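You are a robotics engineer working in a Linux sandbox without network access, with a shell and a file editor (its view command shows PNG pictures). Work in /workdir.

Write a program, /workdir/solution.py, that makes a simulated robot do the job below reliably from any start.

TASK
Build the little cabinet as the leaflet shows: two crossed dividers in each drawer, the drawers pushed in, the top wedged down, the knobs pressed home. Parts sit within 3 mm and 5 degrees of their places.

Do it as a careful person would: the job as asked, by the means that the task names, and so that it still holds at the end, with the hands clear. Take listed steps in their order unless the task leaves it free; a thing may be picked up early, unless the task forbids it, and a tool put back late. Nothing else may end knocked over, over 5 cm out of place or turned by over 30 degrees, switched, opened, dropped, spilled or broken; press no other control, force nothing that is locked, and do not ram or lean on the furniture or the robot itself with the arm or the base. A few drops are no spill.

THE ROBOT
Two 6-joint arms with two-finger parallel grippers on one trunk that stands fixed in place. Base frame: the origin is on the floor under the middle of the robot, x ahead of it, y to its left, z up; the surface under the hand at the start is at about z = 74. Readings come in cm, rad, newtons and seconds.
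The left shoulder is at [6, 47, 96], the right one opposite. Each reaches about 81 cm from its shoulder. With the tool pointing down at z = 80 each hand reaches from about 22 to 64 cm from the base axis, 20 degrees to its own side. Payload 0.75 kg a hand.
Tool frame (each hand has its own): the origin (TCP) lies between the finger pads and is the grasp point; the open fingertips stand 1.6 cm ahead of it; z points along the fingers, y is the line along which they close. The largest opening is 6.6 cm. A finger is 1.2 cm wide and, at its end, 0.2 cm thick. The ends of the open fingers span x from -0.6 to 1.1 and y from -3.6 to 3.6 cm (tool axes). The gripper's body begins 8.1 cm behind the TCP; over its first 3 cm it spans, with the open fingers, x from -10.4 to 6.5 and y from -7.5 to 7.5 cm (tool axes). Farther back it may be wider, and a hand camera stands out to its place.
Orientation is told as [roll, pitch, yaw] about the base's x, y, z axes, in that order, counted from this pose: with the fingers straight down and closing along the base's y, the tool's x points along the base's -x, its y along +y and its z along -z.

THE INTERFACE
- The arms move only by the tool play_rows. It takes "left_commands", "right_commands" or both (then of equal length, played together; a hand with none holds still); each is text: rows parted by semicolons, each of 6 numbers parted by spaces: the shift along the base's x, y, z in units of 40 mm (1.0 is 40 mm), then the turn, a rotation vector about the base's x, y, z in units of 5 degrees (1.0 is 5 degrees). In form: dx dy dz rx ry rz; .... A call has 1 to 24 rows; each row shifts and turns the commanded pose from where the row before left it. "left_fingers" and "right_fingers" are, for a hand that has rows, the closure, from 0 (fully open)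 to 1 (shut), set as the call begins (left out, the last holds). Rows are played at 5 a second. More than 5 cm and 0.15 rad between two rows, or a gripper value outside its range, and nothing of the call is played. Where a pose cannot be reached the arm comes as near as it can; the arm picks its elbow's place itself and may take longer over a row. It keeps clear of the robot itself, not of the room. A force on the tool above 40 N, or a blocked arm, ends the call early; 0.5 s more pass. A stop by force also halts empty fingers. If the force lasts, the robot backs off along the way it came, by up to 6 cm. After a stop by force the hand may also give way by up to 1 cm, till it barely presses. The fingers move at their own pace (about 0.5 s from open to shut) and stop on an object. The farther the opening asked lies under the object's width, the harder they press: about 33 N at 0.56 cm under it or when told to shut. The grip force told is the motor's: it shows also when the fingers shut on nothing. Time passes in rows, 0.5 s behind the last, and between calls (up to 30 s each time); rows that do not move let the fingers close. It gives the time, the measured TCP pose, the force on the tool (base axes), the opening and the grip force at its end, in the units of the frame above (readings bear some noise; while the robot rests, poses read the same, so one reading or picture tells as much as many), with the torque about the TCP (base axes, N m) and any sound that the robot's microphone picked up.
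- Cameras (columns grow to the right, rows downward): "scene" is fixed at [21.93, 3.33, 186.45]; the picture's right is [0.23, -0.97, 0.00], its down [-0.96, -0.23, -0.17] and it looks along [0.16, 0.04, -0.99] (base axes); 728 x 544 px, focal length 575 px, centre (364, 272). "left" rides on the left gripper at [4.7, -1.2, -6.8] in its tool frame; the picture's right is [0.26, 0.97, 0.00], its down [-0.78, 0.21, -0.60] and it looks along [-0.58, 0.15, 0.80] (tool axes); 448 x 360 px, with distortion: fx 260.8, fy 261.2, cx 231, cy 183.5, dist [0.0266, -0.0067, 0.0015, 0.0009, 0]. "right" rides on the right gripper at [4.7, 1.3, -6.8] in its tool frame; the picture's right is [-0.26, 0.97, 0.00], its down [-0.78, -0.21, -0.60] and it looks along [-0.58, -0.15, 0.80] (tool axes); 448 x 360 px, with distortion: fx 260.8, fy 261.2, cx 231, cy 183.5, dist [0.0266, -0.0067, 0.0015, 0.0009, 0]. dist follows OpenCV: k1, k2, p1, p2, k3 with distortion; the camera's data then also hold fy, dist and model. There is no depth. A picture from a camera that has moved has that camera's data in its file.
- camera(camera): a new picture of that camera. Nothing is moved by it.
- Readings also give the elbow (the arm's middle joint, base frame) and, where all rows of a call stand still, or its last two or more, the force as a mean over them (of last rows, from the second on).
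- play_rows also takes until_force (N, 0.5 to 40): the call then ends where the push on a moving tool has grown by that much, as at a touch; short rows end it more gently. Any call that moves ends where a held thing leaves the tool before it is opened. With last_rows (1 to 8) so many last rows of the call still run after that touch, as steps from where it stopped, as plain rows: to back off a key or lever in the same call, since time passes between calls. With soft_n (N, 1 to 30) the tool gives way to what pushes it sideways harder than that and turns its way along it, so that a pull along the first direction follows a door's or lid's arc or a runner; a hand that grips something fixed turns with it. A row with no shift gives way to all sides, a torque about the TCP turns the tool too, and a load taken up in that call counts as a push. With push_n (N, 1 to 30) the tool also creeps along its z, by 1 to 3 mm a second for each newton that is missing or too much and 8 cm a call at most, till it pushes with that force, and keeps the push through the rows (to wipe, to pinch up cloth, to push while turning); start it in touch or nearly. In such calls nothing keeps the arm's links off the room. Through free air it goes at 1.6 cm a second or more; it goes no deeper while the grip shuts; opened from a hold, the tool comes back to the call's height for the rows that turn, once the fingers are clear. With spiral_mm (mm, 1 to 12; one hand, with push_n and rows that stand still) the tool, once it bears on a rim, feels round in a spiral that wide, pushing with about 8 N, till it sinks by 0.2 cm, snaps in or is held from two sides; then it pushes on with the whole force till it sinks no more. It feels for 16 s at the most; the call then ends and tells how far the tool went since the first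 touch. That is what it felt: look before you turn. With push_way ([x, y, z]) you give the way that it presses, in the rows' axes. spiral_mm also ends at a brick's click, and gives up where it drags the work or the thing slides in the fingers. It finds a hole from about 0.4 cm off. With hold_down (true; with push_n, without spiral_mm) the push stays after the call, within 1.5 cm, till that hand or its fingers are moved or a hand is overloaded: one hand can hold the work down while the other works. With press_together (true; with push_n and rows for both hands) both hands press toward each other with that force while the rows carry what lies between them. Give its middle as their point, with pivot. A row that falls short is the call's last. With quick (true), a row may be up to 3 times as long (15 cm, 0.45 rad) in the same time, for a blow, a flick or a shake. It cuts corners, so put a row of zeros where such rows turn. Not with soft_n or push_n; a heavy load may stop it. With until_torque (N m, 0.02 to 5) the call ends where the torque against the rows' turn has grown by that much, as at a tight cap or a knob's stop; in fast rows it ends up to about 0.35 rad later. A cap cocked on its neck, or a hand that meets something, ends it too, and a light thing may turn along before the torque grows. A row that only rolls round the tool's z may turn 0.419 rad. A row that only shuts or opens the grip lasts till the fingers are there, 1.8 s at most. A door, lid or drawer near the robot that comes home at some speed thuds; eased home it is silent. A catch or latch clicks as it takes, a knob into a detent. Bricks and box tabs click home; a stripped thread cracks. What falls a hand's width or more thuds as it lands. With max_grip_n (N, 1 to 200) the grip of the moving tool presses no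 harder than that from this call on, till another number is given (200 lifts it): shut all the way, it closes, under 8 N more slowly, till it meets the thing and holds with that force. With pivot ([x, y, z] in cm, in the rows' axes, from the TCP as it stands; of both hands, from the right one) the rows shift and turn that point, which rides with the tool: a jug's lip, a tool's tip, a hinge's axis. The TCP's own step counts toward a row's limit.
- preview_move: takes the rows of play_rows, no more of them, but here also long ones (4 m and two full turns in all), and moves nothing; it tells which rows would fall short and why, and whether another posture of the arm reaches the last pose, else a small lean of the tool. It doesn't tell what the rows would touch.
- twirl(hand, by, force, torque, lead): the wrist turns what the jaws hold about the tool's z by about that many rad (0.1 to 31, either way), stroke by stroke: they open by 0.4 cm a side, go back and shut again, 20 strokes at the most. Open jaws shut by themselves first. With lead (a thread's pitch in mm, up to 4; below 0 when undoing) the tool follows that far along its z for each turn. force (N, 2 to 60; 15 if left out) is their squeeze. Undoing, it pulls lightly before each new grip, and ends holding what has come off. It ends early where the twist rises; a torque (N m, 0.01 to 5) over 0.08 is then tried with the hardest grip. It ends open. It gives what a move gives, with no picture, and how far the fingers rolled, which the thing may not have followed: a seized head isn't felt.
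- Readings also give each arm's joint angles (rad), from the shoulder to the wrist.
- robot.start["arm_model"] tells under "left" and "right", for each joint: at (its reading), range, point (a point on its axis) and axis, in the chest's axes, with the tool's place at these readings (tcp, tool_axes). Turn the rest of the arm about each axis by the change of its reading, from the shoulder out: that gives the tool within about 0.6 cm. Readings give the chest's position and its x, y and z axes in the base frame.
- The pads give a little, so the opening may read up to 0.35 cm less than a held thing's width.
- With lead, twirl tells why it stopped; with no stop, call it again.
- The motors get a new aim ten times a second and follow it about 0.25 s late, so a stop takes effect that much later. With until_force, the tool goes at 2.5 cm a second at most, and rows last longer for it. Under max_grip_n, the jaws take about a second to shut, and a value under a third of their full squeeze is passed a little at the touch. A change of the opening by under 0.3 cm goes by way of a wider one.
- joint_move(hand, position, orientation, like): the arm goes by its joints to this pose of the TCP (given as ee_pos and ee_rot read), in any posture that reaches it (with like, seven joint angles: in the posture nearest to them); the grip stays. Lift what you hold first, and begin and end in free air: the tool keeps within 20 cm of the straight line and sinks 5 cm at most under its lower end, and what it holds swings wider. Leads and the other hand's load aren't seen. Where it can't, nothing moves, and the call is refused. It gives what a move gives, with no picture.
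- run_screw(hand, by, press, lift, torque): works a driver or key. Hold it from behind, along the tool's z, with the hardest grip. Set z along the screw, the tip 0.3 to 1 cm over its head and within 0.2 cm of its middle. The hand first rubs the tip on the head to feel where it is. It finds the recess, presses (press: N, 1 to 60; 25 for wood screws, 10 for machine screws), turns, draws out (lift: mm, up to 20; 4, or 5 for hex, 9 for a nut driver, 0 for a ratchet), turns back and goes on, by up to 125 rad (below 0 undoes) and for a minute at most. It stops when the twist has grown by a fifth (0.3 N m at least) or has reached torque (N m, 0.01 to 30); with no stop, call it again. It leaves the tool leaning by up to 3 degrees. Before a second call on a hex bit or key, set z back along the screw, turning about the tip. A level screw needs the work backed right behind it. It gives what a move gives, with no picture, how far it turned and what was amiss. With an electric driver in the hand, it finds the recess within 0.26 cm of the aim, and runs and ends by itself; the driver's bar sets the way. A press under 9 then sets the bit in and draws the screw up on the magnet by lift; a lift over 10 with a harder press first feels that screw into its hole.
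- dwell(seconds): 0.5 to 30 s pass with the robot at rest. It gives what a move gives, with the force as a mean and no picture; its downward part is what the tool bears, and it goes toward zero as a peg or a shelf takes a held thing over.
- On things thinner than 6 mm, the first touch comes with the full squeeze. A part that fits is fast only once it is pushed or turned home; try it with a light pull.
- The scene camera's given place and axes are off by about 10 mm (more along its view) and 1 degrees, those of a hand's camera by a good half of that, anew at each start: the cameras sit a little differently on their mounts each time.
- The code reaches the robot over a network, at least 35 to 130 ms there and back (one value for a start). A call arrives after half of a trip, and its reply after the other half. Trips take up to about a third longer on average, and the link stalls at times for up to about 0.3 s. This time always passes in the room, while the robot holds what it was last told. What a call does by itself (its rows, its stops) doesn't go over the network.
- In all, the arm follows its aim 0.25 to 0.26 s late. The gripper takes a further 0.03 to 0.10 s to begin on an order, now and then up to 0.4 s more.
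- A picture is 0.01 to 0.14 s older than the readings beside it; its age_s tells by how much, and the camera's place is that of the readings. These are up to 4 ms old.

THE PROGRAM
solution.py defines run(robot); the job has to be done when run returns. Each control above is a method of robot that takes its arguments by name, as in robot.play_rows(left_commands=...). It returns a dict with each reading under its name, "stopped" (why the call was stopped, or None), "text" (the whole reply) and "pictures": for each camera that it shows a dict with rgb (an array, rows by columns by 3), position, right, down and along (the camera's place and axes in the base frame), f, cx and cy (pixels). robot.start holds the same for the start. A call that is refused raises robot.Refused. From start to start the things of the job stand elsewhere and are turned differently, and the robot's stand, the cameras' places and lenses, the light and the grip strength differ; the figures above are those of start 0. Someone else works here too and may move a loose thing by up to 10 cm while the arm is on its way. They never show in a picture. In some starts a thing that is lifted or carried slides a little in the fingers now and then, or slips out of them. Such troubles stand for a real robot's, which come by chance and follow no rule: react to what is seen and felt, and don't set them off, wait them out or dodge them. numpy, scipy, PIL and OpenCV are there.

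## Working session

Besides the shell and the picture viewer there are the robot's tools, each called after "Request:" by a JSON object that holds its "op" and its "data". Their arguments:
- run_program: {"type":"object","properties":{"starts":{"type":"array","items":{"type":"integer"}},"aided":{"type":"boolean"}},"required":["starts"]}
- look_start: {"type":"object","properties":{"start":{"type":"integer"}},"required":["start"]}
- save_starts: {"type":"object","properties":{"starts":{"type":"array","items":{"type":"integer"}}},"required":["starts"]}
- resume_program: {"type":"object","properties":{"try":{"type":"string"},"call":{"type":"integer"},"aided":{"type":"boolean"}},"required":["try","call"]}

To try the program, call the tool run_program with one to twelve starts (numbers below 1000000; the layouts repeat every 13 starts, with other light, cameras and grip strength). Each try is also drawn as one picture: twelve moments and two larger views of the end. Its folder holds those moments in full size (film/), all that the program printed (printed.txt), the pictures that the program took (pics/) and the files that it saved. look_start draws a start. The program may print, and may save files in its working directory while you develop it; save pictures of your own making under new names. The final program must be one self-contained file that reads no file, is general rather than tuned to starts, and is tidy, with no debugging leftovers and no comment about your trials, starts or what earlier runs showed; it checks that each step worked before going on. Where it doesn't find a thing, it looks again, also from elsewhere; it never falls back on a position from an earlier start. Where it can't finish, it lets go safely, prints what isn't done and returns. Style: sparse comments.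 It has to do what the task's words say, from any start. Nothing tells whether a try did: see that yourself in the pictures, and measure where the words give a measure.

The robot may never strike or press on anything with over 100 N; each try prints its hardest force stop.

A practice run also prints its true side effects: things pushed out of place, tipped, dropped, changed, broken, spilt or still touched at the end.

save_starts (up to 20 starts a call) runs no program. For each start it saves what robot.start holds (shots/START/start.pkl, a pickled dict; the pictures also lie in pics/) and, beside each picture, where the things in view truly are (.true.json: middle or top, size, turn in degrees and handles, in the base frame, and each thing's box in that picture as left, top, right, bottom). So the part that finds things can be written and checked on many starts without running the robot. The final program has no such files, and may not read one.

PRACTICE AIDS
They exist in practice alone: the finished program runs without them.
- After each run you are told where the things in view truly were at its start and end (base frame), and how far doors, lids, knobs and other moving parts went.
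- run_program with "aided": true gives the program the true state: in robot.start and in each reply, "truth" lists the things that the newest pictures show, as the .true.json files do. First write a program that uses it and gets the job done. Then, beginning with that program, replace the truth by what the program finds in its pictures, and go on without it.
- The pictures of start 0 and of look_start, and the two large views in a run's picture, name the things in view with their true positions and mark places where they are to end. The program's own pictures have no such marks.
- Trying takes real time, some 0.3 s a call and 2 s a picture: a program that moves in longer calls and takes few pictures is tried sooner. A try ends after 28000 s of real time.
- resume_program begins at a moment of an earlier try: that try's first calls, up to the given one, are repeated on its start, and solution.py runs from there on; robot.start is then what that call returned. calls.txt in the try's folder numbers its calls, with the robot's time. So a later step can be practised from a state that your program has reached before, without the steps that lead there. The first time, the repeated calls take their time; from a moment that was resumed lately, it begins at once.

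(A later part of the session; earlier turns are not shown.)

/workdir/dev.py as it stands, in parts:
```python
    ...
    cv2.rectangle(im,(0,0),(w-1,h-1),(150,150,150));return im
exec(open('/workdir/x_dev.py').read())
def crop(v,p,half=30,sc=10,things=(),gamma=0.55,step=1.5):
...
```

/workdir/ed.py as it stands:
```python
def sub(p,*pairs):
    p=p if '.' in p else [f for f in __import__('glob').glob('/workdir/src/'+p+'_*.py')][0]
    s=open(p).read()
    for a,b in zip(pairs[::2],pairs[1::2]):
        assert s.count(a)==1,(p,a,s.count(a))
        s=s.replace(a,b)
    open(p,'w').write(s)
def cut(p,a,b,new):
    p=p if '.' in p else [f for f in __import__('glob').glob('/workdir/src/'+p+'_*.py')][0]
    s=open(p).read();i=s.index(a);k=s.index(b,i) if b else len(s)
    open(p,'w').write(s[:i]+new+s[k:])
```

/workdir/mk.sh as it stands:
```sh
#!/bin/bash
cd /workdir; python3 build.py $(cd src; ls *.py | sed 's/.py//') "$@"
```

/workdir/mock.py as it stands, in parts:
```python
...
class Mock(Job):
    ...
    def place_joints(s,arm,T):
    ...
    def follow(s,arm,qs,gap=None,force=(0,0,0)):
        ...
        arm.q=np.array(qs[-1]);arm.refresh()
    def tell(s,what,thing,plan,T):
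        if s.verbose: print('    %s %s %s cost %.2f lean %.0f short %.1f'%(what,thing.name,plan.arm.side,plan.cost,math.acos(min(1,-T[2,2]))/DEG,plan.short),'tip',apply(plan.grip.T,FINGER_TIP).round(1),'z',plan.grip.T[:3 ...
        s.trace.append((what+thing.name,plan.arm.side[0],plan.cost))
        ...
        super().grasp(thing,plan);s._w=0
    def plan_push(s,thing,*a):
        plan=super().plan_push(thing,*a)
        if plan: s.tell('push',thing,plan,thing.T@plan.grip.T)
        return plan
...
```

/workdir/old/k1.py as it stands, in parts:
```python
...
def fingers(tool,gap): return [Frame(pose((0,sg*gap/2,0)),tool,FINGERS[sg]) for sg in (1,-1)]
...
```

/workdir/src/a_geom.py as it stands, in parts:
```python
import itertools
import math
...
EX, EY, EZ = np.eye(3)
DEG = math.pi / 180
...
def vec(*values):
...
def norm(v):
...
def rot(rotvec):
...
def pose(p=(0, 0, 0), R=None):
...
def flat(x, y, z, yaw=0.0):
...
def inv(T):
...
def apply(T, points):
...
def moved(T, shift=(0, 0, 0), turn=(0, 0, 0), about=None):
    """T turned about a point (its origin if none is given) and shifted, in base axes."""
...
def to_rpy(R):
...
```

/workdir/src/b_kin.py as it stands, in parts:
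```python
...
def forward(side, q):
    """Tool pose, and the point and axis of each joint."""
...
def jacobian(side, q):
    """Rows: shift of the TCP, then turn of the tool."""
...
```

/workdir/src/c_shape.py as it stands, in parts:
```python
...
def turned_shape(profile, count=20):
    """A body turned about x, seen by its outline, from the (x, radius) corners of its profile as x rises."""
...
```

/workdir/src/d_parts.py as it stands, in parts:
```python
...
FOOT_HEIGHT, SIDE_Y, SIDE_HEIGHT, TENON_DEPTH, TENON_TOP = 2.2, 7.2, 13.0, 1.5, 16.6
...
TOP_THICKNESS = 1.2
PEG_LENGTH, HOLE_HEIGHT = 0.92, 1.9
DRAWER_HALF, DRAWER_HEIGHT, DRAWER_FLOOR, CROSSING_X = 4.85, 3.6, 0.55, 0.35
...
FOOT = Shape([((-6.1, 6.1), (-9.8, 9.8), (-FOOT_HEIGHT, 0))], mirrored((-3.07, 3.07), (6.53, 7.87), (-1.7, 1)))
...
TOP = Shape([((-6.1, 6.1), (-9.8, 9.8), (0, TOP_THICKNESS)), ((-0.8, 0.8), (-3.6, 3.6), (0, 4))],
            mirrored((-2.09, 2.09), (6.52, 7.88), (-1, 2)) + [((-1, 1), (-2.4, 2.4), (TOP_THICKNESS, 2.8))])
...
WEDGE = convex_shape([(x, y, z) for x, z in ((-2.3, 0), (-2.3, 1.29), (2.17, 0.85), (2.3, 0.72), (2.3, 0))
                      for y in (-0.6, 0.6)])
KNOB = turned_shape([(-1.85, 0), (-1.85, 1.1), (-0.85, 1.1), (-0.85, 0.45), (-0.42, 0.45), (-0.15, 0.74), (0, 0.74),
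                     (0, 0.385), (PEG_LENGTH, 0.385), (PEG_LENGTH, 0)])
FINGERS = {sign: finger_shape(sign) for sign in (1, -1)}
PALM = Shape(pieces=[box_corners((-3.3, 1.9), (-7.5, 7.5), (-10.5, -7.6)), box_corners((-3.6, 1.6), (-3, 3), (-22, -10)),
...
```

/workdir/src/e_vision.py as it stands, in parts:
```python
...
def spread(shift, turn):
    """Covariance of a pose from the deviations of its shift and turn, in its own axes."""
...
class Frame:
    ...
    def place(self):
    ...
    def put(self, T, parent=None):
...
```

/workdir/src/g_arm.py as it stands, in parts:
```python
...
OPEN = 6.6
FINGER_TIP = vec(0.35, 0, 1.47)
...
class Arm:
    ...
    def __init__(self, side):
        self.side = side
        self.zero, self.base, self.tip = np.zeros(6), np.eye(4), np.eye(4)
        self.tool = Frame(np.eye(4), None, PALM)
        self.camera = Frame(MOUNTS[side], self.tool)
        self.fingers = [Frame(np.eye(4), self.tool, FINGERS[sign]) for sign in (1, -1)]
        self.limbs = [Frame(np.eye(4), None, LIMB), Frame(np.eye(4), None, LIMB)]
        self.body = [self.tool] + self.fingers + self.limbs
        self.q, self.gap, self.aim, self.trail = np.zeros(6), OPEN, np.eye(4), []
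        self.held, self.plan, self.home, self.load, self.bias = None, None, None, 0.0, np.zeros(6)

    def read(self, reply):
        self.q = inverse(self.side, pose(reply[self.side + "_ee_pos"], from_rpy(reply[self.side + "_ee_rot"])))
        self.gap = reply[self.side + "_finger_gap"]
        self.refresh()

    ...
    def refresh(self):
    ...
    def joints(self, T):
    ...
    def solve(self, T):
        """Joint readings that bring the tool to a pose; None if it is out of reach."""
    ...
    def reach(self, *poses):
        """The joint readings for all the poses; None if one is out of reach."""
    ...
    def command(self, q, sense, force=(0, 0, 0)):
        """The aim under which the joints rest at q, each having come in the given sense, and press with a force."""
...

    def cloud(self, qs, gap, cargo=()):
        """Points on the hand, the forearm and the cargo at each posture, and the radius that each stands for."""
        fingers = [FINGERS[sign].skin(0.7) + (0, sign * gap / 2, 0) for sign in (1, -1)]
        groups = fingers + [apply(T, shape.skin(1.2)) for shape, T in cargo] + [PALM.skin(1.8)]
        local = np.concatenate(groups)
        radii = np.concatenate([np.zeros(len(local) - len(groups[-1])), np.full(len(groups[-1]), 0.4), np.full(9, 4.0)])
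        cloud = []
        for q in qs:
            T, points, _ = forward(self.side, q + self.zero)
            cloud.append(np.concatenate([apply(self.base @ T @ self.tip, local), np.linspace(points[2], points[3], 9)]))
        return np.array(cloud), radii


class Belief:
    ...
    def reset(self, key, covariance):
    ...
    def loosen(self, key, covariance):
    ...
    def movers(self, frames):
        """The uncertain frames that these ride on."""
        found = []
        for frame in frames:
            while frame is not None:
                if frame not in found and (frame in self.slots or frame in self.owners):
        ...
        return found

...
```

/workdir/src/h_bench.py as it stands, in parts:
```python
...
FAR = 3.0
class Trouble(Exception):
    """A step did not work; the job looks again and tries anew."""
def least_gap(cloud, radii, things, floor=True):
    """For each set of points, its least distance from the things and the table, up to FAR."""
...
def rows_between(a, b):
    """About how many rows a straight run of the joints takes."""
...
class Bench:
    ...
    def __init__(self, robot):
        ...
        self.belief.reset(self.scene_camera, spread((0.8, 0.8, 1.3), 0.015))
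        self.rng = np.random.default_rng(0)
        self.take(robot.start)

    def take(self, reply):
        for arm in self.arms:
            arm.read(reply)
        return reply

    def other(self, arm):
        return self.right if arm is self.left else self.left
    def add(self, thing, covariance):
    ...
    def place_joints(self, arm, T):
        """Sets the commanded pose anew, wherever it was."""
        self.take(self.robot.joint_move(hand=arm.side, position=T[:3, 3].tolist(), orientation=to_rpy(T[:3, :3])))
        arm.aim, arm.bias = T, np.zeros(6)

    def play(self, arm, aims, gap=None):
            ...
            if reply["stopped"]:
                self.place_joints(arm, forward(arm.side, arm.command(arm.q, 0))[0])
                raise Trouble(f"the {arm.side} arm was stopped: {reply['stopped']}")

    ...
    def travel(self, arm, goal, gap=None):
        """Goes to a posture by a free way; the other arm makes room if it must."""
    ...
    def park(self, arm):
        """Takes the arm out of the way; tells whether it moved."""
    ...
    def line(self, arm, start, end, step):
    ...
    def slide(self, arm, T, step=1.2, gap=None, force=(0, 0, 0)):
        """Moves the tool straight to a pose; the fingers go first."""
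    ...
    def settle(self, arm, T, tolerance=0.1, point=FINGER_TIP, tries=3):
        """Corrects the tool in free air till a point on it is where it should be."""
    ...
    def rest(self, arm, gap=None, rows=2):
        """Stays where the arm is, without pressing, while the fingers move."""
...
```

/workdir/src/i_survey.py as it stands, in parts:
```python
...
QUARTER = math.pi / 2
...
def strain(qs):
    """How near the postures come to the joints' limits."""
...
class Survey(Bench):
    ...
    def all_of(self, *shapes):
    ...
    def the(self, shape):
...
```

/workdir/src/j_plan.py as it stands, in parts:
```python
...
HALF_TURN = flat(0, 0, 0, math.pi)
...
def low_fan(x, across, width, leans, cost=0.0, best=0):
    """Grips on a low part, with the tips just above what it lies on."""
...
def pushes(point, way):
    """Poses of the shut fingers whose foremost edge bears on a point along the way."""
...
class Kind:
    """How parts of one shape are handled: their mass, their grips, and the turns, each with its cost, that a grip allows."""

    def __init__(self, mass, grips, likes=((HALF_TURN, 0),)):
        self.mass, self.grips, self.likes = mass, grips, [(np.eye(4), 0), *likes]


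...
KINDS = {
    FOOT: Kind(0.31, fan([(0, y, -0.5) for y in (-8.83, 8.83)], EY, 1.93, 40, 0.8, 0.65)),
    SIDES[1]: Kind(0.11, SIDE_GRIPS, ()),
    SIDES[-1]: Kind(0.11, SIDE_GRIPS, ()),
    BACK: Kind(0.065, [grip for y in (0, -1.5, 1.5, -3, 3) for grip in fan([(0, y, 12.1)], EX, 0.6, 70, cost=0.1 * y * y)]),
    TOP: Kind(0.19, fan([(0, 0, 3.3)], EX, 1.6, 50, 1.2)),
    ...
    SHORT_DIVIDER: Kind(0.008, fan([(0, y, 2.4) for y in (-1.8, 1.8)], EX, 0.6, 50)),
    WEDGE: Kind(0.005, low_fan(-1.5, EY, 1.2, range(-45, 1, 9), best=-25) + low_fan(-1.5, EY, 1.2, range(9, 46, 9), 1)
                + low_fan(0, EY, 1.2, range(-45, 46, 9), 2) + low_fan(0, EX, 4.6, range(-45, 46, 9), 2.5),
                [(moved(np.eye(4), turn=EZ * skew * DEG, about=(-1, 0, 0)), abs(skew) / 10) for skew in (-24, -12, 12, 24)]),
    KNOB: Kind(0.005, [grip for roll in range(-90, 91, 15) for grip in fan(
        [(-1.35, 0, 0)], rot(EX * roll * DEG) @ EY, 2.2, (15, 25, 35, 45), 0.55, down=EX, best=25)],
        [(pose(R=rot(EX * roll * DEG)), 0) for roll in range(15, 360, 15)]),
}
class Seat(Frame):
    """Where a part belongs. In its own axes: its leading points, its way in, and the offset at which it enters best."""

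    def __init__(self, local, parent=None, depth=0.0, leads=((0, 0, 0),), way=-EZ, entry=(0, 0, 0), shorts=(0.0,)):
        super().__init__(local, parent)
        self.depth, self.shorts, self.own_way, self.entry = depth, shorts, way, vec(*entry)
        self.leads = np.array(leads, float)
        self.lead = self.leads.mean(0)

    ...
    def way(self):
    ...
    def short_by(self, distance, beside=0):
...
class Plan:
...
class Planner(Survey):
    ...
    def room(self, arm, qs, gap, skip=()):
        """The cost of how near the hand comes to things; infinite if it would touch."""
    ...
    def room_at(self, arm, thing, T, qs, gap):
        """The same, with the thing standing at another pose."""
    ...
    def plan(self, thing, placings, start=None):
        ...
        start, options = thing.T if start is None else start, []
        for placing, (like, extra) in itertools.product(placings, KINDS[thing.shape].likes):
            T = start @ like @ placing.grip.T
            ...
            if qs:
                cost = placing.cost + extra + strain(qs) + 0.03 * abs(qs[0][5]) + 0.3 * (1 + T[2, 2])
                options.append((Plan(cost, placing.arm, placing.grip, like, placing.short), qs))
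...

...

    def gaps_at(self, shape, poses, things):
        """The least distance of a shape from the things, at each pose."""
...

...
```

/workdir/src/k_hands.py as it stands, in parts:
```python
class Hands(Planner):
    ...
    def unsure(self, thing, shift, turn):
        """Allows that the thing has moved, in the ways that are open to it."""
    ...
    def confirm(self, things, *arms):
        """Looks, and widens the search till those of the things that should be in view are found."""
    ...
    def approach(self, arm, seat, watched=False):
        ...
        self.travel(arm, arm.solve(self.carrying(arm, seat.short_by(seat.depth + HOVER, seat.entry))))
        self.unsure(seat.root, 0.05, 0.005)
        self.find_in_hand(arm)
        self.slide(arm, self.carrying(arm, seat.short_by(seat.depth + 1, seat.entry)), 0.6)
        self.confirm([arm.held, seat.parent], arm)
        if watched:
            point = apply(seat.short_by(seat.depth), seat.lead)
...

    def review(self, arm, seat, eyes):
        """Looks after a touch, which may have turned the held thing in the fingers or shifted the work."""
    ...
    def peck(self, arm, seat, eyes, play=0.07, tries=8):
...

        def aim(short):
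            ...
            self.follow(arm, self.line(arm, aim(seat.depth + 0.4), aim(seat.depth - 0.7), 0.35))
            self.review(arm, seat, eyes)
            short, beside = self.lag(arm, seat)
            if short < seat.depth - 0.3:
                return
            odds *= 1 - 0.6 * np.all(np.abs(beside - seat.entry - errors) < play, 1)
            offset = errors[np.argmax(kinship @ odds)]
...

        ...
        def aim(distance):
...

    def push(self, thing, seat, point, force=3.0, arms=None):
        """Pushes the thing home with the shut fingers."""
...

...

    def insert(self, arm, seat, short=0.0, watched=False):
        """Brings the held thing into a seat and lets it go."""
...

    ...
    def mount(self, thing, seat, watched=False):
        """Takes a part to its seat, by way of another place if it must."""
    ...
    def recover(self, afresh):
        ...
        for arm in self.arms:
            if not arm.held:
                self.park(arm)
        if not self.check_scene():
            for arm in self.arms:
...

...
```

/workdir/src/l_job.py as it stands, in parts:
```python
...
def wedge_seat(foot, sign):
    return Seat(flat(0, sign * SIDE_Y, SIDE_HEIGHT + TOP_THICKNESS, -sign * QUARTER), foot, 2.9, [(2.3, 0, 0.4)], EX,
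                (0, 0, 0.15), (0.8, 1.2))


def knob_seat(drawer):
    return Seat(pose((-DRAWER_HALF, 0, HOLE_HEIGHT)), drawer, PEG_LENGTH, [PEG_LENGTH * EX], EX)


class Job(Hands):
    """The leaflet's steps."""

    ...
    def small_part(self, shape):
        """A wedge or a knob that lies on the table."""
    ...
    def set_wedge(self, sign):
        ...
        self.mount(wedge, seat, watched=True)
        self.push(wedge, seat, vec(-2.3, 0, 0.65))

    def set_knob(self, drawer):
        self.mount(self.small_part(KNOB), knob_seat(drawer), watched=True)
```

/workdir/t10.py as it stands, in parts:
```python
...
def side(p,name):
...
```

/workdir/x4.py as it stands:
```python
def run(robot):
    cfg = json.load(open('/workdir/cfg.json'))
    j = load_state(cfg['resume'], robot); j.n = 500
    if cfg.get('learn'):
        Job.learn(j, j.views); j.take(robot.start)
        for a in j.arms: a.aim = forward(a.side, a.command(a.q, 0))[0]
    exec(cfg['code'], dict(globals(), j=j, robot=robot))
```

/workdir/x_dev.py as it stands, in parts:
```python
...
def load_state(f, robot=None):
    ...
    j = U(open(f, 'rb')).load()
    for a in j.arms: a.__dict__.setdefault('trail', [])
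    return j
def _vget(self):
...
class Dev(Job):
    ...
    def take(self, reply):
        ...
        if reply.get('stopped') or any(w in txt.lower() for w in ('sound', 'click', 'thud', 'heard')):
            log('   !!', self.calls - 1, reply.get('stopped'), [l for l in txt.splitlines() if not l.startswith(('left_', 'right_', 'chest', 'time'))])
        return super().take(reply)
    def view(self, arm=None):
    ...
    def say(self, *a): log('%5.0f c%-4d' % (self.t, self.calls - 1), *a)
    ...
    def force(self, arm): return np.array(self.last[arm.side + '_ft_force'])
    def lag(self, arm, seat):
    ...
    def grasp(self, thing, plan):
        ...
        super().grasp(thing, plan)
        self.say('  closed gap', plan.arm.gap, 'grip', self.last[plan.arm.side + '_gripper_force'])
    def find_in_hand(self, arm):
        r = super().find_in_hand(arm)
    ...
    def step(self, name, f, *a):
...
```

View /workdir/v/a.png

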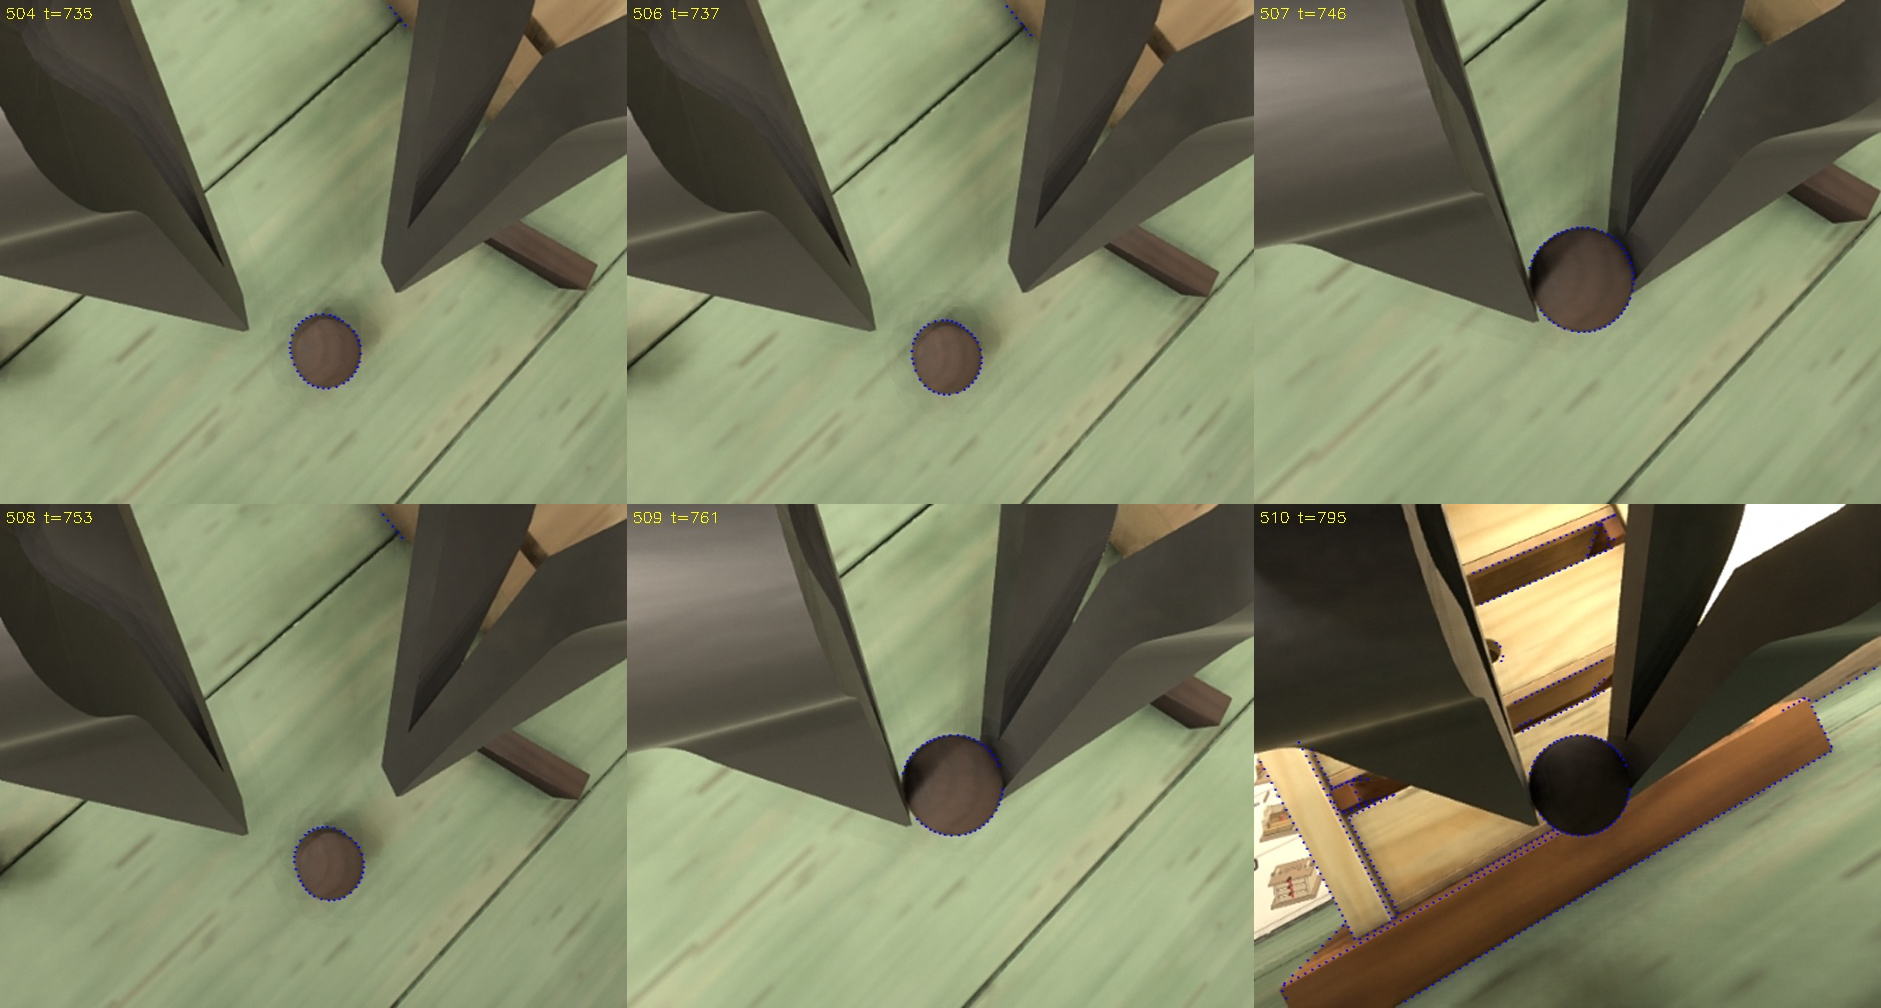

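```bash
cd /workdir && cp -r src src_bak_2320 && python3 - <<'E'
from ed import *
sub('d','PEG_LENGTH, HOLE_HEIGHT = 0.92, 1.9','PEG_LENGTH, KNOB_HEIGHT, HOLE_HEIGHT = 1.05, 1.95, 1.9')
cut('d','KNOB = turned_shape','FINGERS =','''KNOB = turned_shape([(-KNOB_HEIGHT, 0), (-1.88, 0.6), (-1.68, 1.08), (-0.85, 1.1), (-0.55, 0.62), (-0.3, 0.62), (-0.12, 0.72),
                     (0, 0.72), (0, 0.385), (0.93, 0.385), (PEG_LENGTH, 0.28), (PEG_LENGTH, 0)])
''')
sub('g','''        self.q, self.gap, self.aim, self.trail = np.zeros(6), OPEN, np.eye(4), []
        self.held, self.plan, self.home, self.load, self.bias = None, None, None, 0.0, np.zeros(6)
''','''        self.q, self.angles, self.gap, self.trail = np.zeros(6), None, OPEN, []
        self.aim, self.bias, self.adrift = np.eye(4), np.zeros(6), False
        self.held, self.plan, self.home, self.load = None, None, None, 0.0
''','''        self.gap = reply[self.side + "_finger_gap"]
''','''        self.angles, self.gap = list(reply[self.side + "_joint angles"]), reply[self.side + "_finger_gap"]
''','''    def cloud(self''','''    def strength(self, q, way):
        """The force along a way beyond which the robot would take the arm for blocked."""
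        give = self.command(q, 0, way) - self.command(q, 0)
        return min(0.112 / np.abs(give).max(), 7 / norm(jacobian(self.side, q)[:3] @ give))

    def cloud(self''')
sub('h','''        self.rng = np.random.default_rng(0)
''','''        self.rng, self.snaps = np.random.default_rng(0), 0
''','''            arm.read(reply)
        return reply
''','''            arm.read(reply)
        self.snaps += "snap" in reply["text"]
        return reply
''','''        self.take(self.robot.joint_move(hand=arm.side, position=T[:3, 3].tolist(), orientation=to_rpy(T[:3, :3])))
        arm.aim, arm.bias = T, np.zeros(6)
''','''        self.take(self.robot.joint_move(hand=arm.side, position=T[:3, 3].tolist(), orientation=to_rpy(T[:3, :3]),
                                        like=arm.angles))
        arm.aim, arm.bias, arm.adrift = T, np.zeros(6), False

    def cast_off(self, *arms):
        """Notes that the robot has changed the arms' commanded poses to about where they are."""
        for arm in arms:
            arm.aim, arm.bias, arm.adrift = forward(arm.side, arm.q)[0], np.zeros(6), True

    def anchor(self):
        """In free air, makes the commanded poses known again."""
        for arm in self.arms:
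            if arm.adrift:
                self.place_joints(arm, forward(arm.side, arm.command(arm.q, 0))[0])
''','''                self.place_joints(arm, forward(arm.side, arm.command(arm.q, 0))[0])
                raise Trouble(f"the {arm.side} arm was stopped''','''                self.cast_off(*self.arms)
                raise Trouble(f"the {arm.side} arm was stopped''')
cut('j','    def plan_push(','    def gaps_at','''    def push_plans(self, thing, seat, point, arm, force=0.0, count=12):
        """The best ways for a hand to push the thing home from where it stands, each with its posture at the end."""
        options, plans = [], []
        for grip in pushes(vec(*point), seat.own_way):
            first = thing.T @ pose(-1.5 * seat.own_way) @ grip.T
            qs = arm.reach(seat.short_by(0.4) @ grip.T, first, seat.short_by(-0.5) @ grip.T)
            if qs:
                weakness = 0.3 * max(0, force - arm.strength(qs[0], seat.way))
                options.append((Plan(grip.cost + strain(qs) + 0.01 * rows_between(arm.q, qs[1]) + weakness, arm, grip), qs))
        for plan, qs in sorted(options, key=lambda option: option[0].cost)[:150]:
            if len(plans) < count or plan.cost < plans[-1][0].cost:
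                plan.cost += self.room_at(arm, thing, seat.T, qs[:1], 0) + self.room(arm, qs[1:2], 0)
                plans = sorted(plans + [(plan, qs[0])] * (plan.cost < math.inf), key=lambda entry: entry[0].cost)[:count]
        return plans

''')
cut('j','    WEDGE: Kind(','    KNOB: Kind','''    WEDGE: Kind(0.005, low_fan(-1.5, EY, 1.2, range(-45, 1, 9), best=-25) + low_fan(-1.5, EY, 1.2, range(9, 46, 9), 1), (),
                low_fan(0, EY, 1.2, range(-45, 46, 9)) + low_fan(0, EX, 4.6, range(-45, 46, 9), 1)),
''')
sub('j','''    """How parts of one shape are handled: their mass, their grips, and the turns, each with its cost, that a grip allows."""

    def __init__(self, mass, grips, likes=((HALF_TURN, 0),)):
        self.mass, self.grips, self.likes = mass, grips, [(np.eye(4), 0), *likes]
''','''    """How parts of one shape are handled: their mass, their grips, the turns that leave them alike, and grips that serve
    only to move them about the table."""

    def __init__(self, mass, grips, likes=(HALF_TURN,), table_grips=()):
        self.mass, self.grips, self.likes, self.table_grips = mass, grips, [np.eye(4), *likes], list(table_grips)
''','[(pose(R=rot(EX * roll * DEG)), 0) for roll','[pose(R=rot(EX * roll * DEG)) for roll',
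'''        found = []
        for arm, grip in itertools.product(arms, KINDS[thing.shape].grips):''','''        found, kind = [], KINDS[thing.shape]
        for arm, grip in itertools.product(arms, kind.grips + kind.table_grips * (seat.parent is None)):''',
'for placing, (like, extra) in','for placing, like in','placing.cost + extra + strain','placing.cost + strain',
'''way=-EZ, entry=(0, 0, 0), shorts=(0.0,)):
        super().__init__(local, parent)
        self.depth, self.shorts, self.own_way, self.entry = depth, shorts, way, vec(*entry)
''','''way=-EZ, entry=(0, 0, 0), shorts=(0.0,), tight=False):
        super().__init__(local, parent)
        self.depth, self.shorts, self.own_way, self.entry, self.tight = depth, shorts, way, vec(*entry), tight
''')
cut('k','    def push(self','    def insert','''    def face(self, thing, way, plan):
        """Brings the shut fingers to just before the thing."""
        self.travel(plan.arm, plan.arm.solve(thing.T @ pose(-1.5 * way) @ plan.grip.T), 0)
        self.confirm([thing], plan.arm)

    def touch(self, thing, way, plan):
        """Lays the shut fingers against the thing."""
        near = thing.T @ pose(-0.5 * way) @ plan.grip.T
        self.slide(plan.arm, near, 0.5)
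        self.settle(plan.arm, near, 0.12)
        self.slide(plan.arm, thing.T @ pose(0.1 * way) @ plan.grip.T, 0.3)

    def withdraw(self, arm, way):
        """Stops pressing and backs off."""
        self.follow(arm, [arm.q] * 3 + self.line(arm, arm.tool.T, moved(arm.tool.T, -3 * way), 0.8))

    def note_push(self, thing, seat, point, plan):
        """Takes the thing to be where the pushing fingers are."""
        left = (point - apply(inv(seat.T) @ plan.arm.tool.T @ inv(plan.grip.T), point)) @ seat.own_way
        thing.put(seat.short_by(max(left, 0)), seat.parent)
        self.belief.reset(thing, spread(0.05 + 0.15 * np.abs(seat.own_way), 0.01))
        self.unsure(seat.root, 0.15, 0.01)

    def push(self, thing, seat, point, force=3.0):
        """Pushes a loose thing home with the shut fingers."""
        plans = [plan for arm in self.arms for plan, _ in self.push_plans(thing, seat, point, arm, count=1)]
        if not plans:
            raise Trouble(f"no hand reaches the {thing.name} to push it")
        plan = min(plans, key=lambda option: option.cost)
        arm = plan.arm
        self.face(thing, seat.own_way, plan)
        self.touch(thing, seat.own_way, plan)
        try:
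            home = seat.short_by(-0.2) @ plan.grip.T
            self.slide(arm, home, 0.4, force=seat.way * 1.5)
            self.follow(arm, [arm.joints(home)] * 4, force=seat.way * force)
            self.note_push(thing, seat, point, plan)
        finally:
            self.withdraw(arm, seat.way)
        self.confirm([thing], arm)

''')
sub('k','''            self.review(arm, seat, eyes)
            short, beside = self.lag(arm, seat)
            if short < seat.depth - 0.3:
                return
''','''            if seat.tight:
                self.follow(arm, [arm.joints(aim(seat.depth - 0.3))] * 4, force=4 * seat.way)
            self.review(arm, seat, eyes)
            short, beside = self.lag(arm, seat)
            if short < seat.depth - (0.2 if seat.tight else 0.3):
                return
''','''        self.unsure(seat.root, 0.05, 0.005)
        self.confirm([arm.held], *eyes)
''','''        self.unsure(seat.root, 0.05, 0.005)
        if seat.tight:
            self.belief.loosen(seat.parent, spread(0.01 + 0.1 * seat.own_way, 0.002))
        self.confirm([arm.held], *eyes)
''','''            if not arm.held:
                self.park(arm)
        if not self.check''','''            if arm.adrift or not arm.held:
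                self.park(arm)
        self.anchor()
        if not self.check''')
open('src/l_press.py','w').write('''HOLD_DOWN, COUNTER, SNAP_FORCE = 23.0, 4.5, 24.0


class Press(Hands):
    """Presses wedges and knobs home while the other hand holds the cabinet down."""

    def apart(self, arm, q, other_q):
        """The distance between the arms, each at a posture."""
        other = self.other(arm)
        now, other.q = other.q, other_q
        other.refresh()
        cloud, radii = arm.cloud([q], 0)
        gap = least_gap(cloud, radii, other.body, False)[0]
        other.q = now
        other.refresh()
        return gap

    def hold_plans(self, arm):
        top = self.the(TOP)
        return [entry for y in (-3, 0, 3)
                for entry in self.push_plans(top, Seat(top.local, top.parent), (-3.7, y, TOP_THICKNESS), arm, HOLD_DOWN + 5)]

    def pair(self, pushing):
        """Of plans to push, each with its posture, the best, and a plan for the other hand to hold the cabinet down."""
        holds = {arm: self.hold_plans(self.other(arm)) for arm in {plan.arm for plan, _ in pushing}}
        pairs = [(plan.cost + hold.cost, plan, q, hold, hold_q) for plan, q in pushing for hold, hold_q in holds[plan.arm]]
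        least, best = math.inf, None
        for cost, plan, q, hold, hold_q in sorted(pairs, key=lambda entry: entry[0]):
            if cost < least:
                gap = self.apart(hold.arm, hold_q, q)
                if gap > 1.8 and cost + FAR - gap < least:
                    least, best = cost + FAR - gap, (plan, hold)
        if best is None:
            raise Trouble("no hand can hold the cabinet down")
        return best

    @contextlib.contextmanager
    def held_down(self, plan, way):
        """Keeps the cabinet from sliding or tipping under a push along the way."""
        top, arm = self.the(TOP), plan.arm
        self.face(top, -EZ, plan)
        self.touch(top, -EZ, plan)
        try:
            self.play(arm, [arm.command(arm.q, 0, -share * (HOLD_DOWN * EZ + COUNTER * way))
                            for share in (0.2, 0.4, 0.6, 0.8, 1, 1, 1)])
            yield
        finally:
            self.withdraw(arm, -EZ)

    def bear(self, arm, way, force):
        """Presses ever harder, up to a force or till something snaps home; tells whether it did."""
        q, tip, aside, snaps = arm.q, apply(arm.tool.T, FINGER_TIP), np.zeros(3), self.snaps
        limit = min(force, arm.strength(q, way))
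        try:
            for push in np.linspace(5, limit, 2 + int(limit / 4)):
                self.play(arm, [arm.command(q, 0, push * way + aside)] * 3)
                if self.snaps > snaps:
                    break
                off = apply(arm.tool.T, FINGER_TIP) - tip
                aside -= 4 * (off - way * (off @ way))
        finally:
            self.rest(arm, rows=3)
        return self.snaps > snaps

    def drive(self, arm, seat, eyes, short=0.0, force=3.0):
        if not seat.tight:
            return super().drive(arm, seat, eyes, short, force)
        _, hold = self.pair([(Plan(0, arm, None), arm.q)])
        with self.held_down(hold, seat.way):
            if self.bear(arm, seat.way, SNAP_FORCE):
                self.fast.add(arm.held)

    def press(self, thing, seat, point, force):
        """Presses a tight thing on with the shut fingers."""
        plan, hold = self.pair([entry for arm in self.arms for entry in self.push_plans(thing, seat, point, arm, force)])
        self.face(thing, seat.own_way, plan)
        with self.held_down(hold, seat.way):
            self.touch(thing, seat.own_way, plan)
            try:
                if self.bear(plan.arm, seat.way, force):
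                    self.fast.add(thing)
                self.note_push(thing, seat, point, plan)
            finally:
                self.withdraw(plan.arm, seat.way)
        self.confirm([thing], plan.arm)
''')
E
git mv src/l_job.py src/m_job.py 2>/dev/null || mv src/l_job.py src/m_job.py
python3 - <<'E'
from ed import *
sub('a','import itertools','import contextlib\nimport itertools')
sub('h','self.rng, self.snaps = np.random.default_rng(0), 0','self.rng, self.snaps, self.fast = np.random.default_rng(0), 0, set()')
sub('m','class Job(Hands)','class Job(Press)',
'''    return Seat(flat(0, sign * SIDE_Y, SIDE_HEIGHT + TOP_THICKNESS, -sign * QUARTER), foot, 2.9, [(2.3, 0, 0.4)], EX,
                (0, 0, 0.15), (0.8, 1.2))''','''    return Seat(flat(0, sign * (SIDE_Y + 0.4), SIDE_HEIGHT + TOP_THICKNESS, -sign * QUARTER), foot, 2.5, [(2.3, 0, 0.4)], EX,
                (0, 0, 0.15), (0.4, 0.8))''','[PEG_LENGTH * EX], EX)','[PEG_LENGTH * EX], EX, tight=True)',
'''        self.push(wedge, seat, vec(-2.3, 0, 0.65))''','''        self.press(wedge, seat, vec(-2.3, 0, 0.65), 12)''',
'''        self.mount(self.small_part(KNOB), knob_seat(drawer), watched=True)''','''        knob, seat = self.small_part(KNOB), knob_seat(drawer)
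        self.mount(knob, seat, watched=True)
        if knob not in self.fast:
            self.press(knob, seat, -KNOB_HEIGHT * EX, SNAP_FORCE)''')
sub('x_dev.py',"    for a in j.arms: a.__dict__.setdefault('trail', [])\n","""    for a in j.arms: a.__dict__.setdefault('trail', []); a.__dict__.setdefault('adrift', False); a.__dict__.setdefault('angles', None)
    j.__dict__.setdefault('snaps', 0); j.__dict__.setdefault('fast', set())
""","""        self.say('  closed gap', plan.arm.gap, 'grip', self.last[plan.arm.side + '_gripper_force'])
""","""        D = thing.local @ plan.grip.T @ pose(FINGER_TIP)
        self.say('  closed gap', plan.arm.gap, 'grip', self.last[plan.arm.side + '_gripper_force'], 'off mm', 10 * (D[:3, 3] - FINGER_TIP))
    def face(self, thing, way, plan):
        T = thing.T @ plan.grip.T
        self.say('FACE', thing.name, plan.arm.side, 'cost %.2f' % plan.cost, 'tip', apply(plan.grip.T, FINGER_TIP), 'z', plan.grip.T[:3, 2], 'x', plan.grip.T[:3, 0], 'strength %.0f' % plan.arm.strength(plan.arm.joints(T), thing.T[:3, :3] @ way))
        super().face(thing, way, plan)
    bearing = None
    def bear(self, arm, way, force):
        self.bearing = apply(arm.tool.T, FINGER_TIP); self.say('BEAR', arm.side, 'strength %.1f' % arm.strength(arm.q, way))
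        try: return super().bear(arm, way, force)
        finally: self.bearing = None
    def play(self, arm, aims, gap=None):
        super().play(arm, aims, gap)
        if self.bearing is not None:
            self.say('   bear F', self.force(arm), 'moved', apply(arm.tool.T, FINGER_TIP) - self.bearing, 'other', self.force(self.other(arm)))
            if self.truth and self.spy:
                self.view(arm); self.say('      ', [(t['name'][-4:], t['centre']) for t in self.truth if t['name'] in ('drawer knob', 'cabinet foot', 'tusk wedge') and norm(vec(*t['centre'][:2]) - self.the(FOOT).place[:2]) < 12])
    spy = True
""","""[l for l in txt.splitlines() if not l.startswith(('left_', 'right_', 'chest', 'time'))])""","""[l[:120] for l in txt.splitlines() if not l.startswith(('left', 'right', 'chest', 'time', 'stop'))])""")
E
cat build.py; cat > e1.py <<'E'
def go(j):
    foot=j.the(FOOT);w=[t for t in j.all_of(WEDGE) if t.parent][0]
    j.press(w,wedge_seat(foot,1),vec(-2.3,0,0.65),22)
    j.step('wedge-1',lambda:j.set_wedge(-1))
try: go(j)
except Exception: print(traceback.format_exc()[-600:])
E
ls runs/020_start2/cp*; ./mk.sh x_dev.py x4.py; echo '{"resume":"/workdir/runs/020_start2/cp_0464_wedge1.pkl","code":"exec(open(\"/workdir/e1.py\").read())"}' > cfg.json
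sed -i 's/    def plan_push(s,thing,\*a):/    def face(s,thing,way,plan):/; s/        plan=super().plan_push(thing,\*a)/        super().face(thing,way,plan)/' mock.py
python3 - <<'E'
from ed import *
sub('mock.py',"    def tell(","    def play(s,arm,aims,gap=None): s.t+=1\n    def bear(s,arm,way,force):\n        s.trace.append(('F',arm.side[0],arm.strength(arm.q,way)));return False\n    def tell(")
E
time python3 mock.py 2 | tail -42
```

```text
import sys
files=sys.argv[1:]
out='\n\n'.join(open(f if f.endswith('.py') else f'/workdir/src/{f}.py').read().strip('\n')+'\n' for f in files)
open('/workdir/solution.py','w').write(out)
compile(out,'solution.py','exec')
print(len(out.splitlines()),'lines')
runs/020_start2/cp_0464_wedge1.pkl
2325 lines
     foot left cost 1.23 lean 0 short 0.0 tip [ 0.   8.8 -1.3] z [ 0.  0. -1.] x [-1.  0.  0.]
   foot cpu 1.8 sim 17
     left side right cost 1.43 lean 50 short 0.0 tip [ 0.   0.8 14.3] z [ 0.   0.8 -0.6] x [-0.   0.6  0.8]
   sideL cpu 0.6 sim 32
     right side right cost 0.58 lean 20 short 0.0 tip [ 0.   0.3 14. ] z [ 0.   0.3 -0.9] x [-0.   0.9  0.3]
   sideR cpu 1.9 sim 30
     back right cost 3.11 lean 50 short 2.1 tip [ 0.   0.8 11.5] z [ 0.   0.8 -0.6] x [ 0.  -0.6 -0.8]
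   back cpu 1.9 sim 39
     long divider left cost 0.87 lean 0 short 0.0 tip [0.  1.5 1.4] z [ 0.  0. -1.] x [ 0. -1.  0.]
   div cpu 0.4 sim 31
     short divider left cost 0.80 lean 0 short 0.0 tip [ 0.  -1.8  1.4] z [ 0.  0. -1.] x [-0.  1.  0.]
   div cpu 0.3 sim 28
     long divider left cost 0.76 lean 0 short 0.0 tip [0.  1.5 1.4] z [ 0.  0. -1.] x [ 0. -1.  0.]
   div cpu 0.4 sim 27
     short divider left cost 0.75 lean 0 short 0.0 tip [ 0.  -1.8  1.4] z [ 0.  0. -1.] x [-0.  1.  0.]
   div cpu 0.3 sim 27
     long divider left cost 1.16 lean 0 short 0.0 tip [0.  1.5 1.4] z [ 0.  0. -1.] x [ 0. -1.  0.]
   div cpu 0.2 sim 26
     short divider left cost 1.07 lean 0 short 0.0 tip [0.  1.8 1.4] z [ 0.  0. -1.] x [-0.  1.  0.]
   div cpu 0.1 sim 26
     drawer left cost 2.01 lean 0 short 5.0 tip [-4.  -1.9  1.6] z [ 0.  0. -1.] x [-0.  1.  0.]
    push drawer left cost 2.05 lean 30 short 0.0 tip [-5.3  0.2  2.7] z [ 0.5  0.  -0.9] x [-0.6  0.7 -0.4]
   drawer cpu 2.2 sim 42
     drawer left cost 1.19 lean 0 short 2.0 tip [-4.   1.9  1.6] z [ 0.  0. -1.] x [ 0. -1.  0.]
    push drawer left cost 0.89 lean 60 short 0.0 tip [-5.1  0.   2.5] z [ 0.9  0.  -0.5] x [-0.5 -0.  -0.9]
   drawer cpu 2.8 sim 43
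     drawer left cost 0.54 lean 10 short 0.0 tip [-4.   1.7  1.6] z [ 0.  -0.2 -1. ] x [ 0.  -1.   0.2]
   drawer cpu 2.5 sim 34
     top right cost 0.85 lean 40 short 0.0 tip [0.  0.8 2.4] z [ 0.   0.6 -0.8] x [-0.   0.8  0.6]
   top cpu 0.5 sim 38
     wedge right cost 2.78 lean 36 short 0.0 tip [0.  0.  0.5] z [-0.6  0.  -0.8] x [-0.8  0.   0.6]
     wedge left cost 1.69 lean 18 short 0.8 tip [-1.5  0.   0.4] z [ 0.3  0.  -1. ] x [ 1.  -0.   0.3]
    push wedge left cost 0.86 lean 60 short 0.0 tip [-2.5 -0.2  0.2] z [ 0.9  0.  -0.5] x [0.4 0.7 0.6]
    push top right cost 0.63 lean 15 short 0.0 tip [-3.6 -2.8  1.2] z [ 0.1  0.2 -1. ] x [-0.9  0.5  0. ]
   wedge cpu 5.7 sim 90
     wedge left cost 2.47 lean 36 short 0.0 tip [0.  0.  0.5] z [-0.6  0.  -0.8] x [-0.8  0.   0.6]
     wedge right cost 1.60 lean 27 short 0.8 tip [-1.5  0.   0.5] z [ 0.5  0.  -0.9] x [ 0.9 -0.   0.5]
    push wedge right cost 0.85 lean 60 short 0.0 tip [-2.5  0.2  0.2] z [ 0.9  0.  -0.5] x [ 0.4 -0.7  0.6]
    push top left cost 0.53 lean 15 short 0.0 tip [-3.3  2.8  1.3] z [ 0.2 -0.1 -1. ] x [-0.8  0.5 -0.3]
   wedge cpu 18.9 sim 70
     knob right cost 1.73 lean 35 short 0.0 tip [-0.9  0.  -0.3] z [ 0.8  0.  -0.6] x [-0.6  0.  -0.8]
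    push top left cost 0.55 lean 15 short 0.0 tip [-3.9  2.6  1.3] z [-0.1 -0.2 -1. ] x [ 0.5  0.8 -0.3]Traceback (most recent call last):
  File "/workdir/mock.py", line 71, in <module>
    try: f()
         ~^^
  File "/workdir/mock.py", line 63, in <lambda>
    steps+=[('wedge',lambda k=k:m.set_wedge(k)) for k in (1,-1)]+[('knob',lambda d=d:m.set_knob(d)) for d in D]
                                                                                     ~~~~~~~~~~^^^
  File "/workdir/src/m_job.py", line 109, in set_knob
    self.press(knob, seat, -KNOB_HEIGHT * EX, SNAP_FORCE)
    ~~~~~~~~~~^^^^^^^^^^^^^^^^^^^^^^^^^^^^^^^^^^^^^^^^^^^
  File "/workdir/src/l_press.py", line 75, in press
    plan, hold = self.pair([entry for arm in self.arms for entry in self.push_plans(thing, seat, point, arm, force)])
                                                                    ~~~~~~~~~~~~~~~^^^^^^^^^^^^^^^^^^^^^^^^^^^^^^^^
  File "/workdir/src/j_plan.py", line 150, in push_plans
    plans = sorted(plans + [(plan, qs[0])] * (plan.cost < math.inf), key=lambda entry: entry[0].cost)[:count]
                           ~~~~~~~~~~~~~~~~^~~~~~~~~~~~~~~~~~~~~~~~
TypeError: can't multiply sequence by non-int of type 'numpy.bool'

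real	0m57.823s
user	0m57.334s
sys	0m0.761s
```

```bash
cd /workdir && python3 - <<'E'
from ed import *
cut('j','    def push_plans(','    def gaps_at','''    def push_plans(self, thing, seat, point, arm, force=0.0, count=12):
        """The best ways for a hand to push the thing home from where it stands, each with its posture at the end."""
        options, plans = [], []
        for grip in pushes(vec(*point), seat.own_way):
            first = thing.T @ pose(-1.5 * seat.own_way) @ grip.T
            qs = arm.reach(seat.short_by(0.5) @ grip.T, first, seat.short_by(-0.3) @ grip.T)
            if qs:
                weakness = 0.3 * max(0, force - arm.strength(qs[2], seat.way))
                options.append((Plan(grip.cost + strain(qs) + 0.01 * rows_between(arm.q, qs[1]) + weakness, arm, grip), qs))
        for plan, qs in sorted(options, key=lambda option: option[0].cost)[:150]:
            if len(plans) < count or plan.cost < plans[-1][0].cost:
                plan.cost += (self.room_at(arm, thing, seat.T, qs[:1], 0) + self.room(arm, qs[1:2], 0)
                              + self.room(arm, qs[2:], 0, [thing]))
                if plan.cost < math.inf:
                    plans = sorted(plans + [(plan, qs[2])], key=lambda entry: entry[0].cost)[:count]
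        return plans

''')
E
./mk.sh x_dev.py x4.py; python3 mock.py 2 | tail -22
```

```text
2327 lines
     wedge left cost 3.81 lean 18 short 0.8 tip [-1.5  0.   0.4] z [-0.3  0.  -1. ] x [-1.   0.   0.3]
    push wedge left cost 1.27 lean 60 short 0.0 tip [-2.4  0.   0.5] z [ 0.9  0.  -0.5] x [ 0. -1. -0.]
    push top right cost 0.52 lean 15 short 0.0 tip [-3.6 -2.8  1.2] z [ 0.1  0.2 -1. ] x [-0.9  0.5  0. ]
   wedge cpu 6.6 sim 80
     wedge left cost 2.47 lean 36 short 0.0 tip [0.  0.  0.5] z [-0.6  0.  -0.8] x [-0.8  0.   0.6]
     wedge right cost 1.60 lean 27 short 0.8 tip [-1.5  0.   0.5] z [ 0.5  0.  -0.9] x [ 0.9 -0.   0.5]
    push wedge right cost 1.37 lean 60 short 0.0 tip [-2.4  0.   0.5] z [ 0.9  0.  -0.5] x [ 0. -1. -0.]
    push top left cost 0.42 lean 15 short 0.0 tip [-3.3  2.8  1.3] z [ 0.2 -0.1 -1. ] x [-0.8  0.5 -0.3]
   wedge cpu 19.0 sim 74
     knob right cost 1.73 lean 35 short 0.0 tip [-0.9  0.  -0.3] z [ 0.8  0.  -0.6] x [-0.6  0.  -0.8]
    push top left cost 0.47 lean 15 short 0.0 tip [-3.7  2.5  1.3] z [-0.1 -0.2 -1. ] x [-0.3  0.9 -0.2]
    push knob left cost 1.66 lean 45 short 0.0 tip [-2.1  0.  -0.1] z [ 0.7  0.  -0.7] x [-0.  1. -0.]
    push top right cost 0.54 lean 15 short 0.0 tip [-3.5 -2.9  1.2] z [ 0.2  0.1 -1. ] x [-0.5  0.9 -0. ]
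   knob cpu 26.1 sim 77
     knob right cost 1.59 lean 45 short 0.0 tip [-1.   0.3 -0.2] z [ 0.7  0.6 -0.4] x [-0.7  0.6 -0.4]
    push top left cost 0.46 lean 15 short 0.0 tip [-3.7  2.5  1.3] z [-0.  -0.3 -1. ] x [ 0.   1.  -0.3]
    push knob left cost 1.41 lean 60 short 0.0 tip [-2.   0.  -0.2] z [ 0.9  0.  -0.5] x [ 0. -1. -0.]
    push top right cost 0.64 lean 15 short 0.0 tip [-3.3 -2.8  1.3] z [ 0.2  0.1 -1. ] x [0.8 0.5 0.3]
   knob cpu 15.5 sim 89
     knob right cost 0.73 lean 45 short 0.0 tip [-1.   0.  -0.4] z [ 0.7  0.  -0.7] x [ 0.7 -0.   0.7]
  !! knob no hand can hold the cabinet down
2 site [42.  6.] 0 sim 806 cpu 84 foot:l1.2 lefts:r1.4 right:r0.6 back:r3.1 longd:l0.9 short:l0.8 longd:l0.8 short:l0.8 longd:l1.2 short:l1.1 drawe:l2.0 pushd:l2.0 drawe:l1.2 pushd:l0.8 drawe:l0.5 top:r0.8 wedge:r2.1 wedge:l3.8 pushw:l1.3 pusht:r0.5 F:l25.9 wedge:l2.5 wedge:r1.6 pushw:r1.4 pusht:l0.4 F:r25.9 knob:r1.7 pusht:l0.5 F:r17.4 pushk:l1.7 pusht:r0.5 F:l22.8 knob:r1.6 pusht:l0.5 F:r17.1 pushk:l1.4 pusht:r0.6 F:l22.8 knob:r0.7
```

Request:
{"op": "resume_program", "data": {"try": "020_start2", "call": 464, "aided": true}}

```text
start 2: the program ran to its end; ended at 882 s after 105 calls; force stops 0; side effects: none; picture: runs/030_start2/film.png
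truly, at the start (base frame, cm): cabinet foot middle [45.1, 6.9, 75.1], turned -82.0 degrees; cabinet side middle [51.3, -7.9, 83.7], turned -90.0 degrees; cabinet side middle [51.3, -14.1, 83.7], turned -90.0 degrees; cabinet back middle [51.3, -19.7, 81.0], turned 0.0 degrees; cabinet top middle [34.2, -15.9, 76.0], turned -87.0 degrees; tusk wedge middle [62.3, -24.1, 74.6], turned 17.0 degrees; tusk wedge middle [62.6, 10.8, 74.6], turned -61.0 degrees; drawer box middle [31.8, 26.3, 75.8], turned -81.0 degrees; long divider middle [30.6, 44.0, 76.1], turned -90.0 degrees; short divider middle [35.0, 44.0, 76.1], turned -90.0 degrees; drawer box middle [44.8, 25.9, 75.8], turned -86.0 degrees; long divider middle [39.6, 44.0, 76.1], turned -90.0 degrees; short divider middle [44.0, 44.0, 76.1], turned -90.0 degrees; drawer box middle [60.5, 27.6, 75.8], turned -91.0 degrees; long divider middle [48.6, 44.0, 76.1], turned -90.0 degrees; drawer knob middle [51.2, -41.8, 75.5], turned -105.0 degrees
truly, at the end (base frame, cm): cabinet foot middle [42.3, 6.8, 75.1], turned -91.0 degrees; cabinet side middle [42.4, 13.6, 83.7], turned -91.0 degrees; cabinet side middle [42.1, -0.1, 83.7], turned -91.0 degrees; cabinet top middle [42.2, 6.7, 91.2], turned -91.0 degrees; tusk wedge middle [42.1, -0.7, 91.1], turned -93.0 degrees; drawer box middle [41.8, 6.8, 78.0], turned -91.0 degrees; drawer box middle [41.8, 6.8, 82.6], turned -91.0 degrees; drawer box middle [41.7, 6.7, 87.2], turned -91.0 degrees; drawer knob middle [51.2, -41.8, 75.5], turned -105.0 degrees; drawer knob middle [58.7, -33.0, 75.5], turned 81.0 degrees; drawer knob middle [44.1, -23.2, 75.5], turned -163.0 degrees
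wedge-1 134;
```

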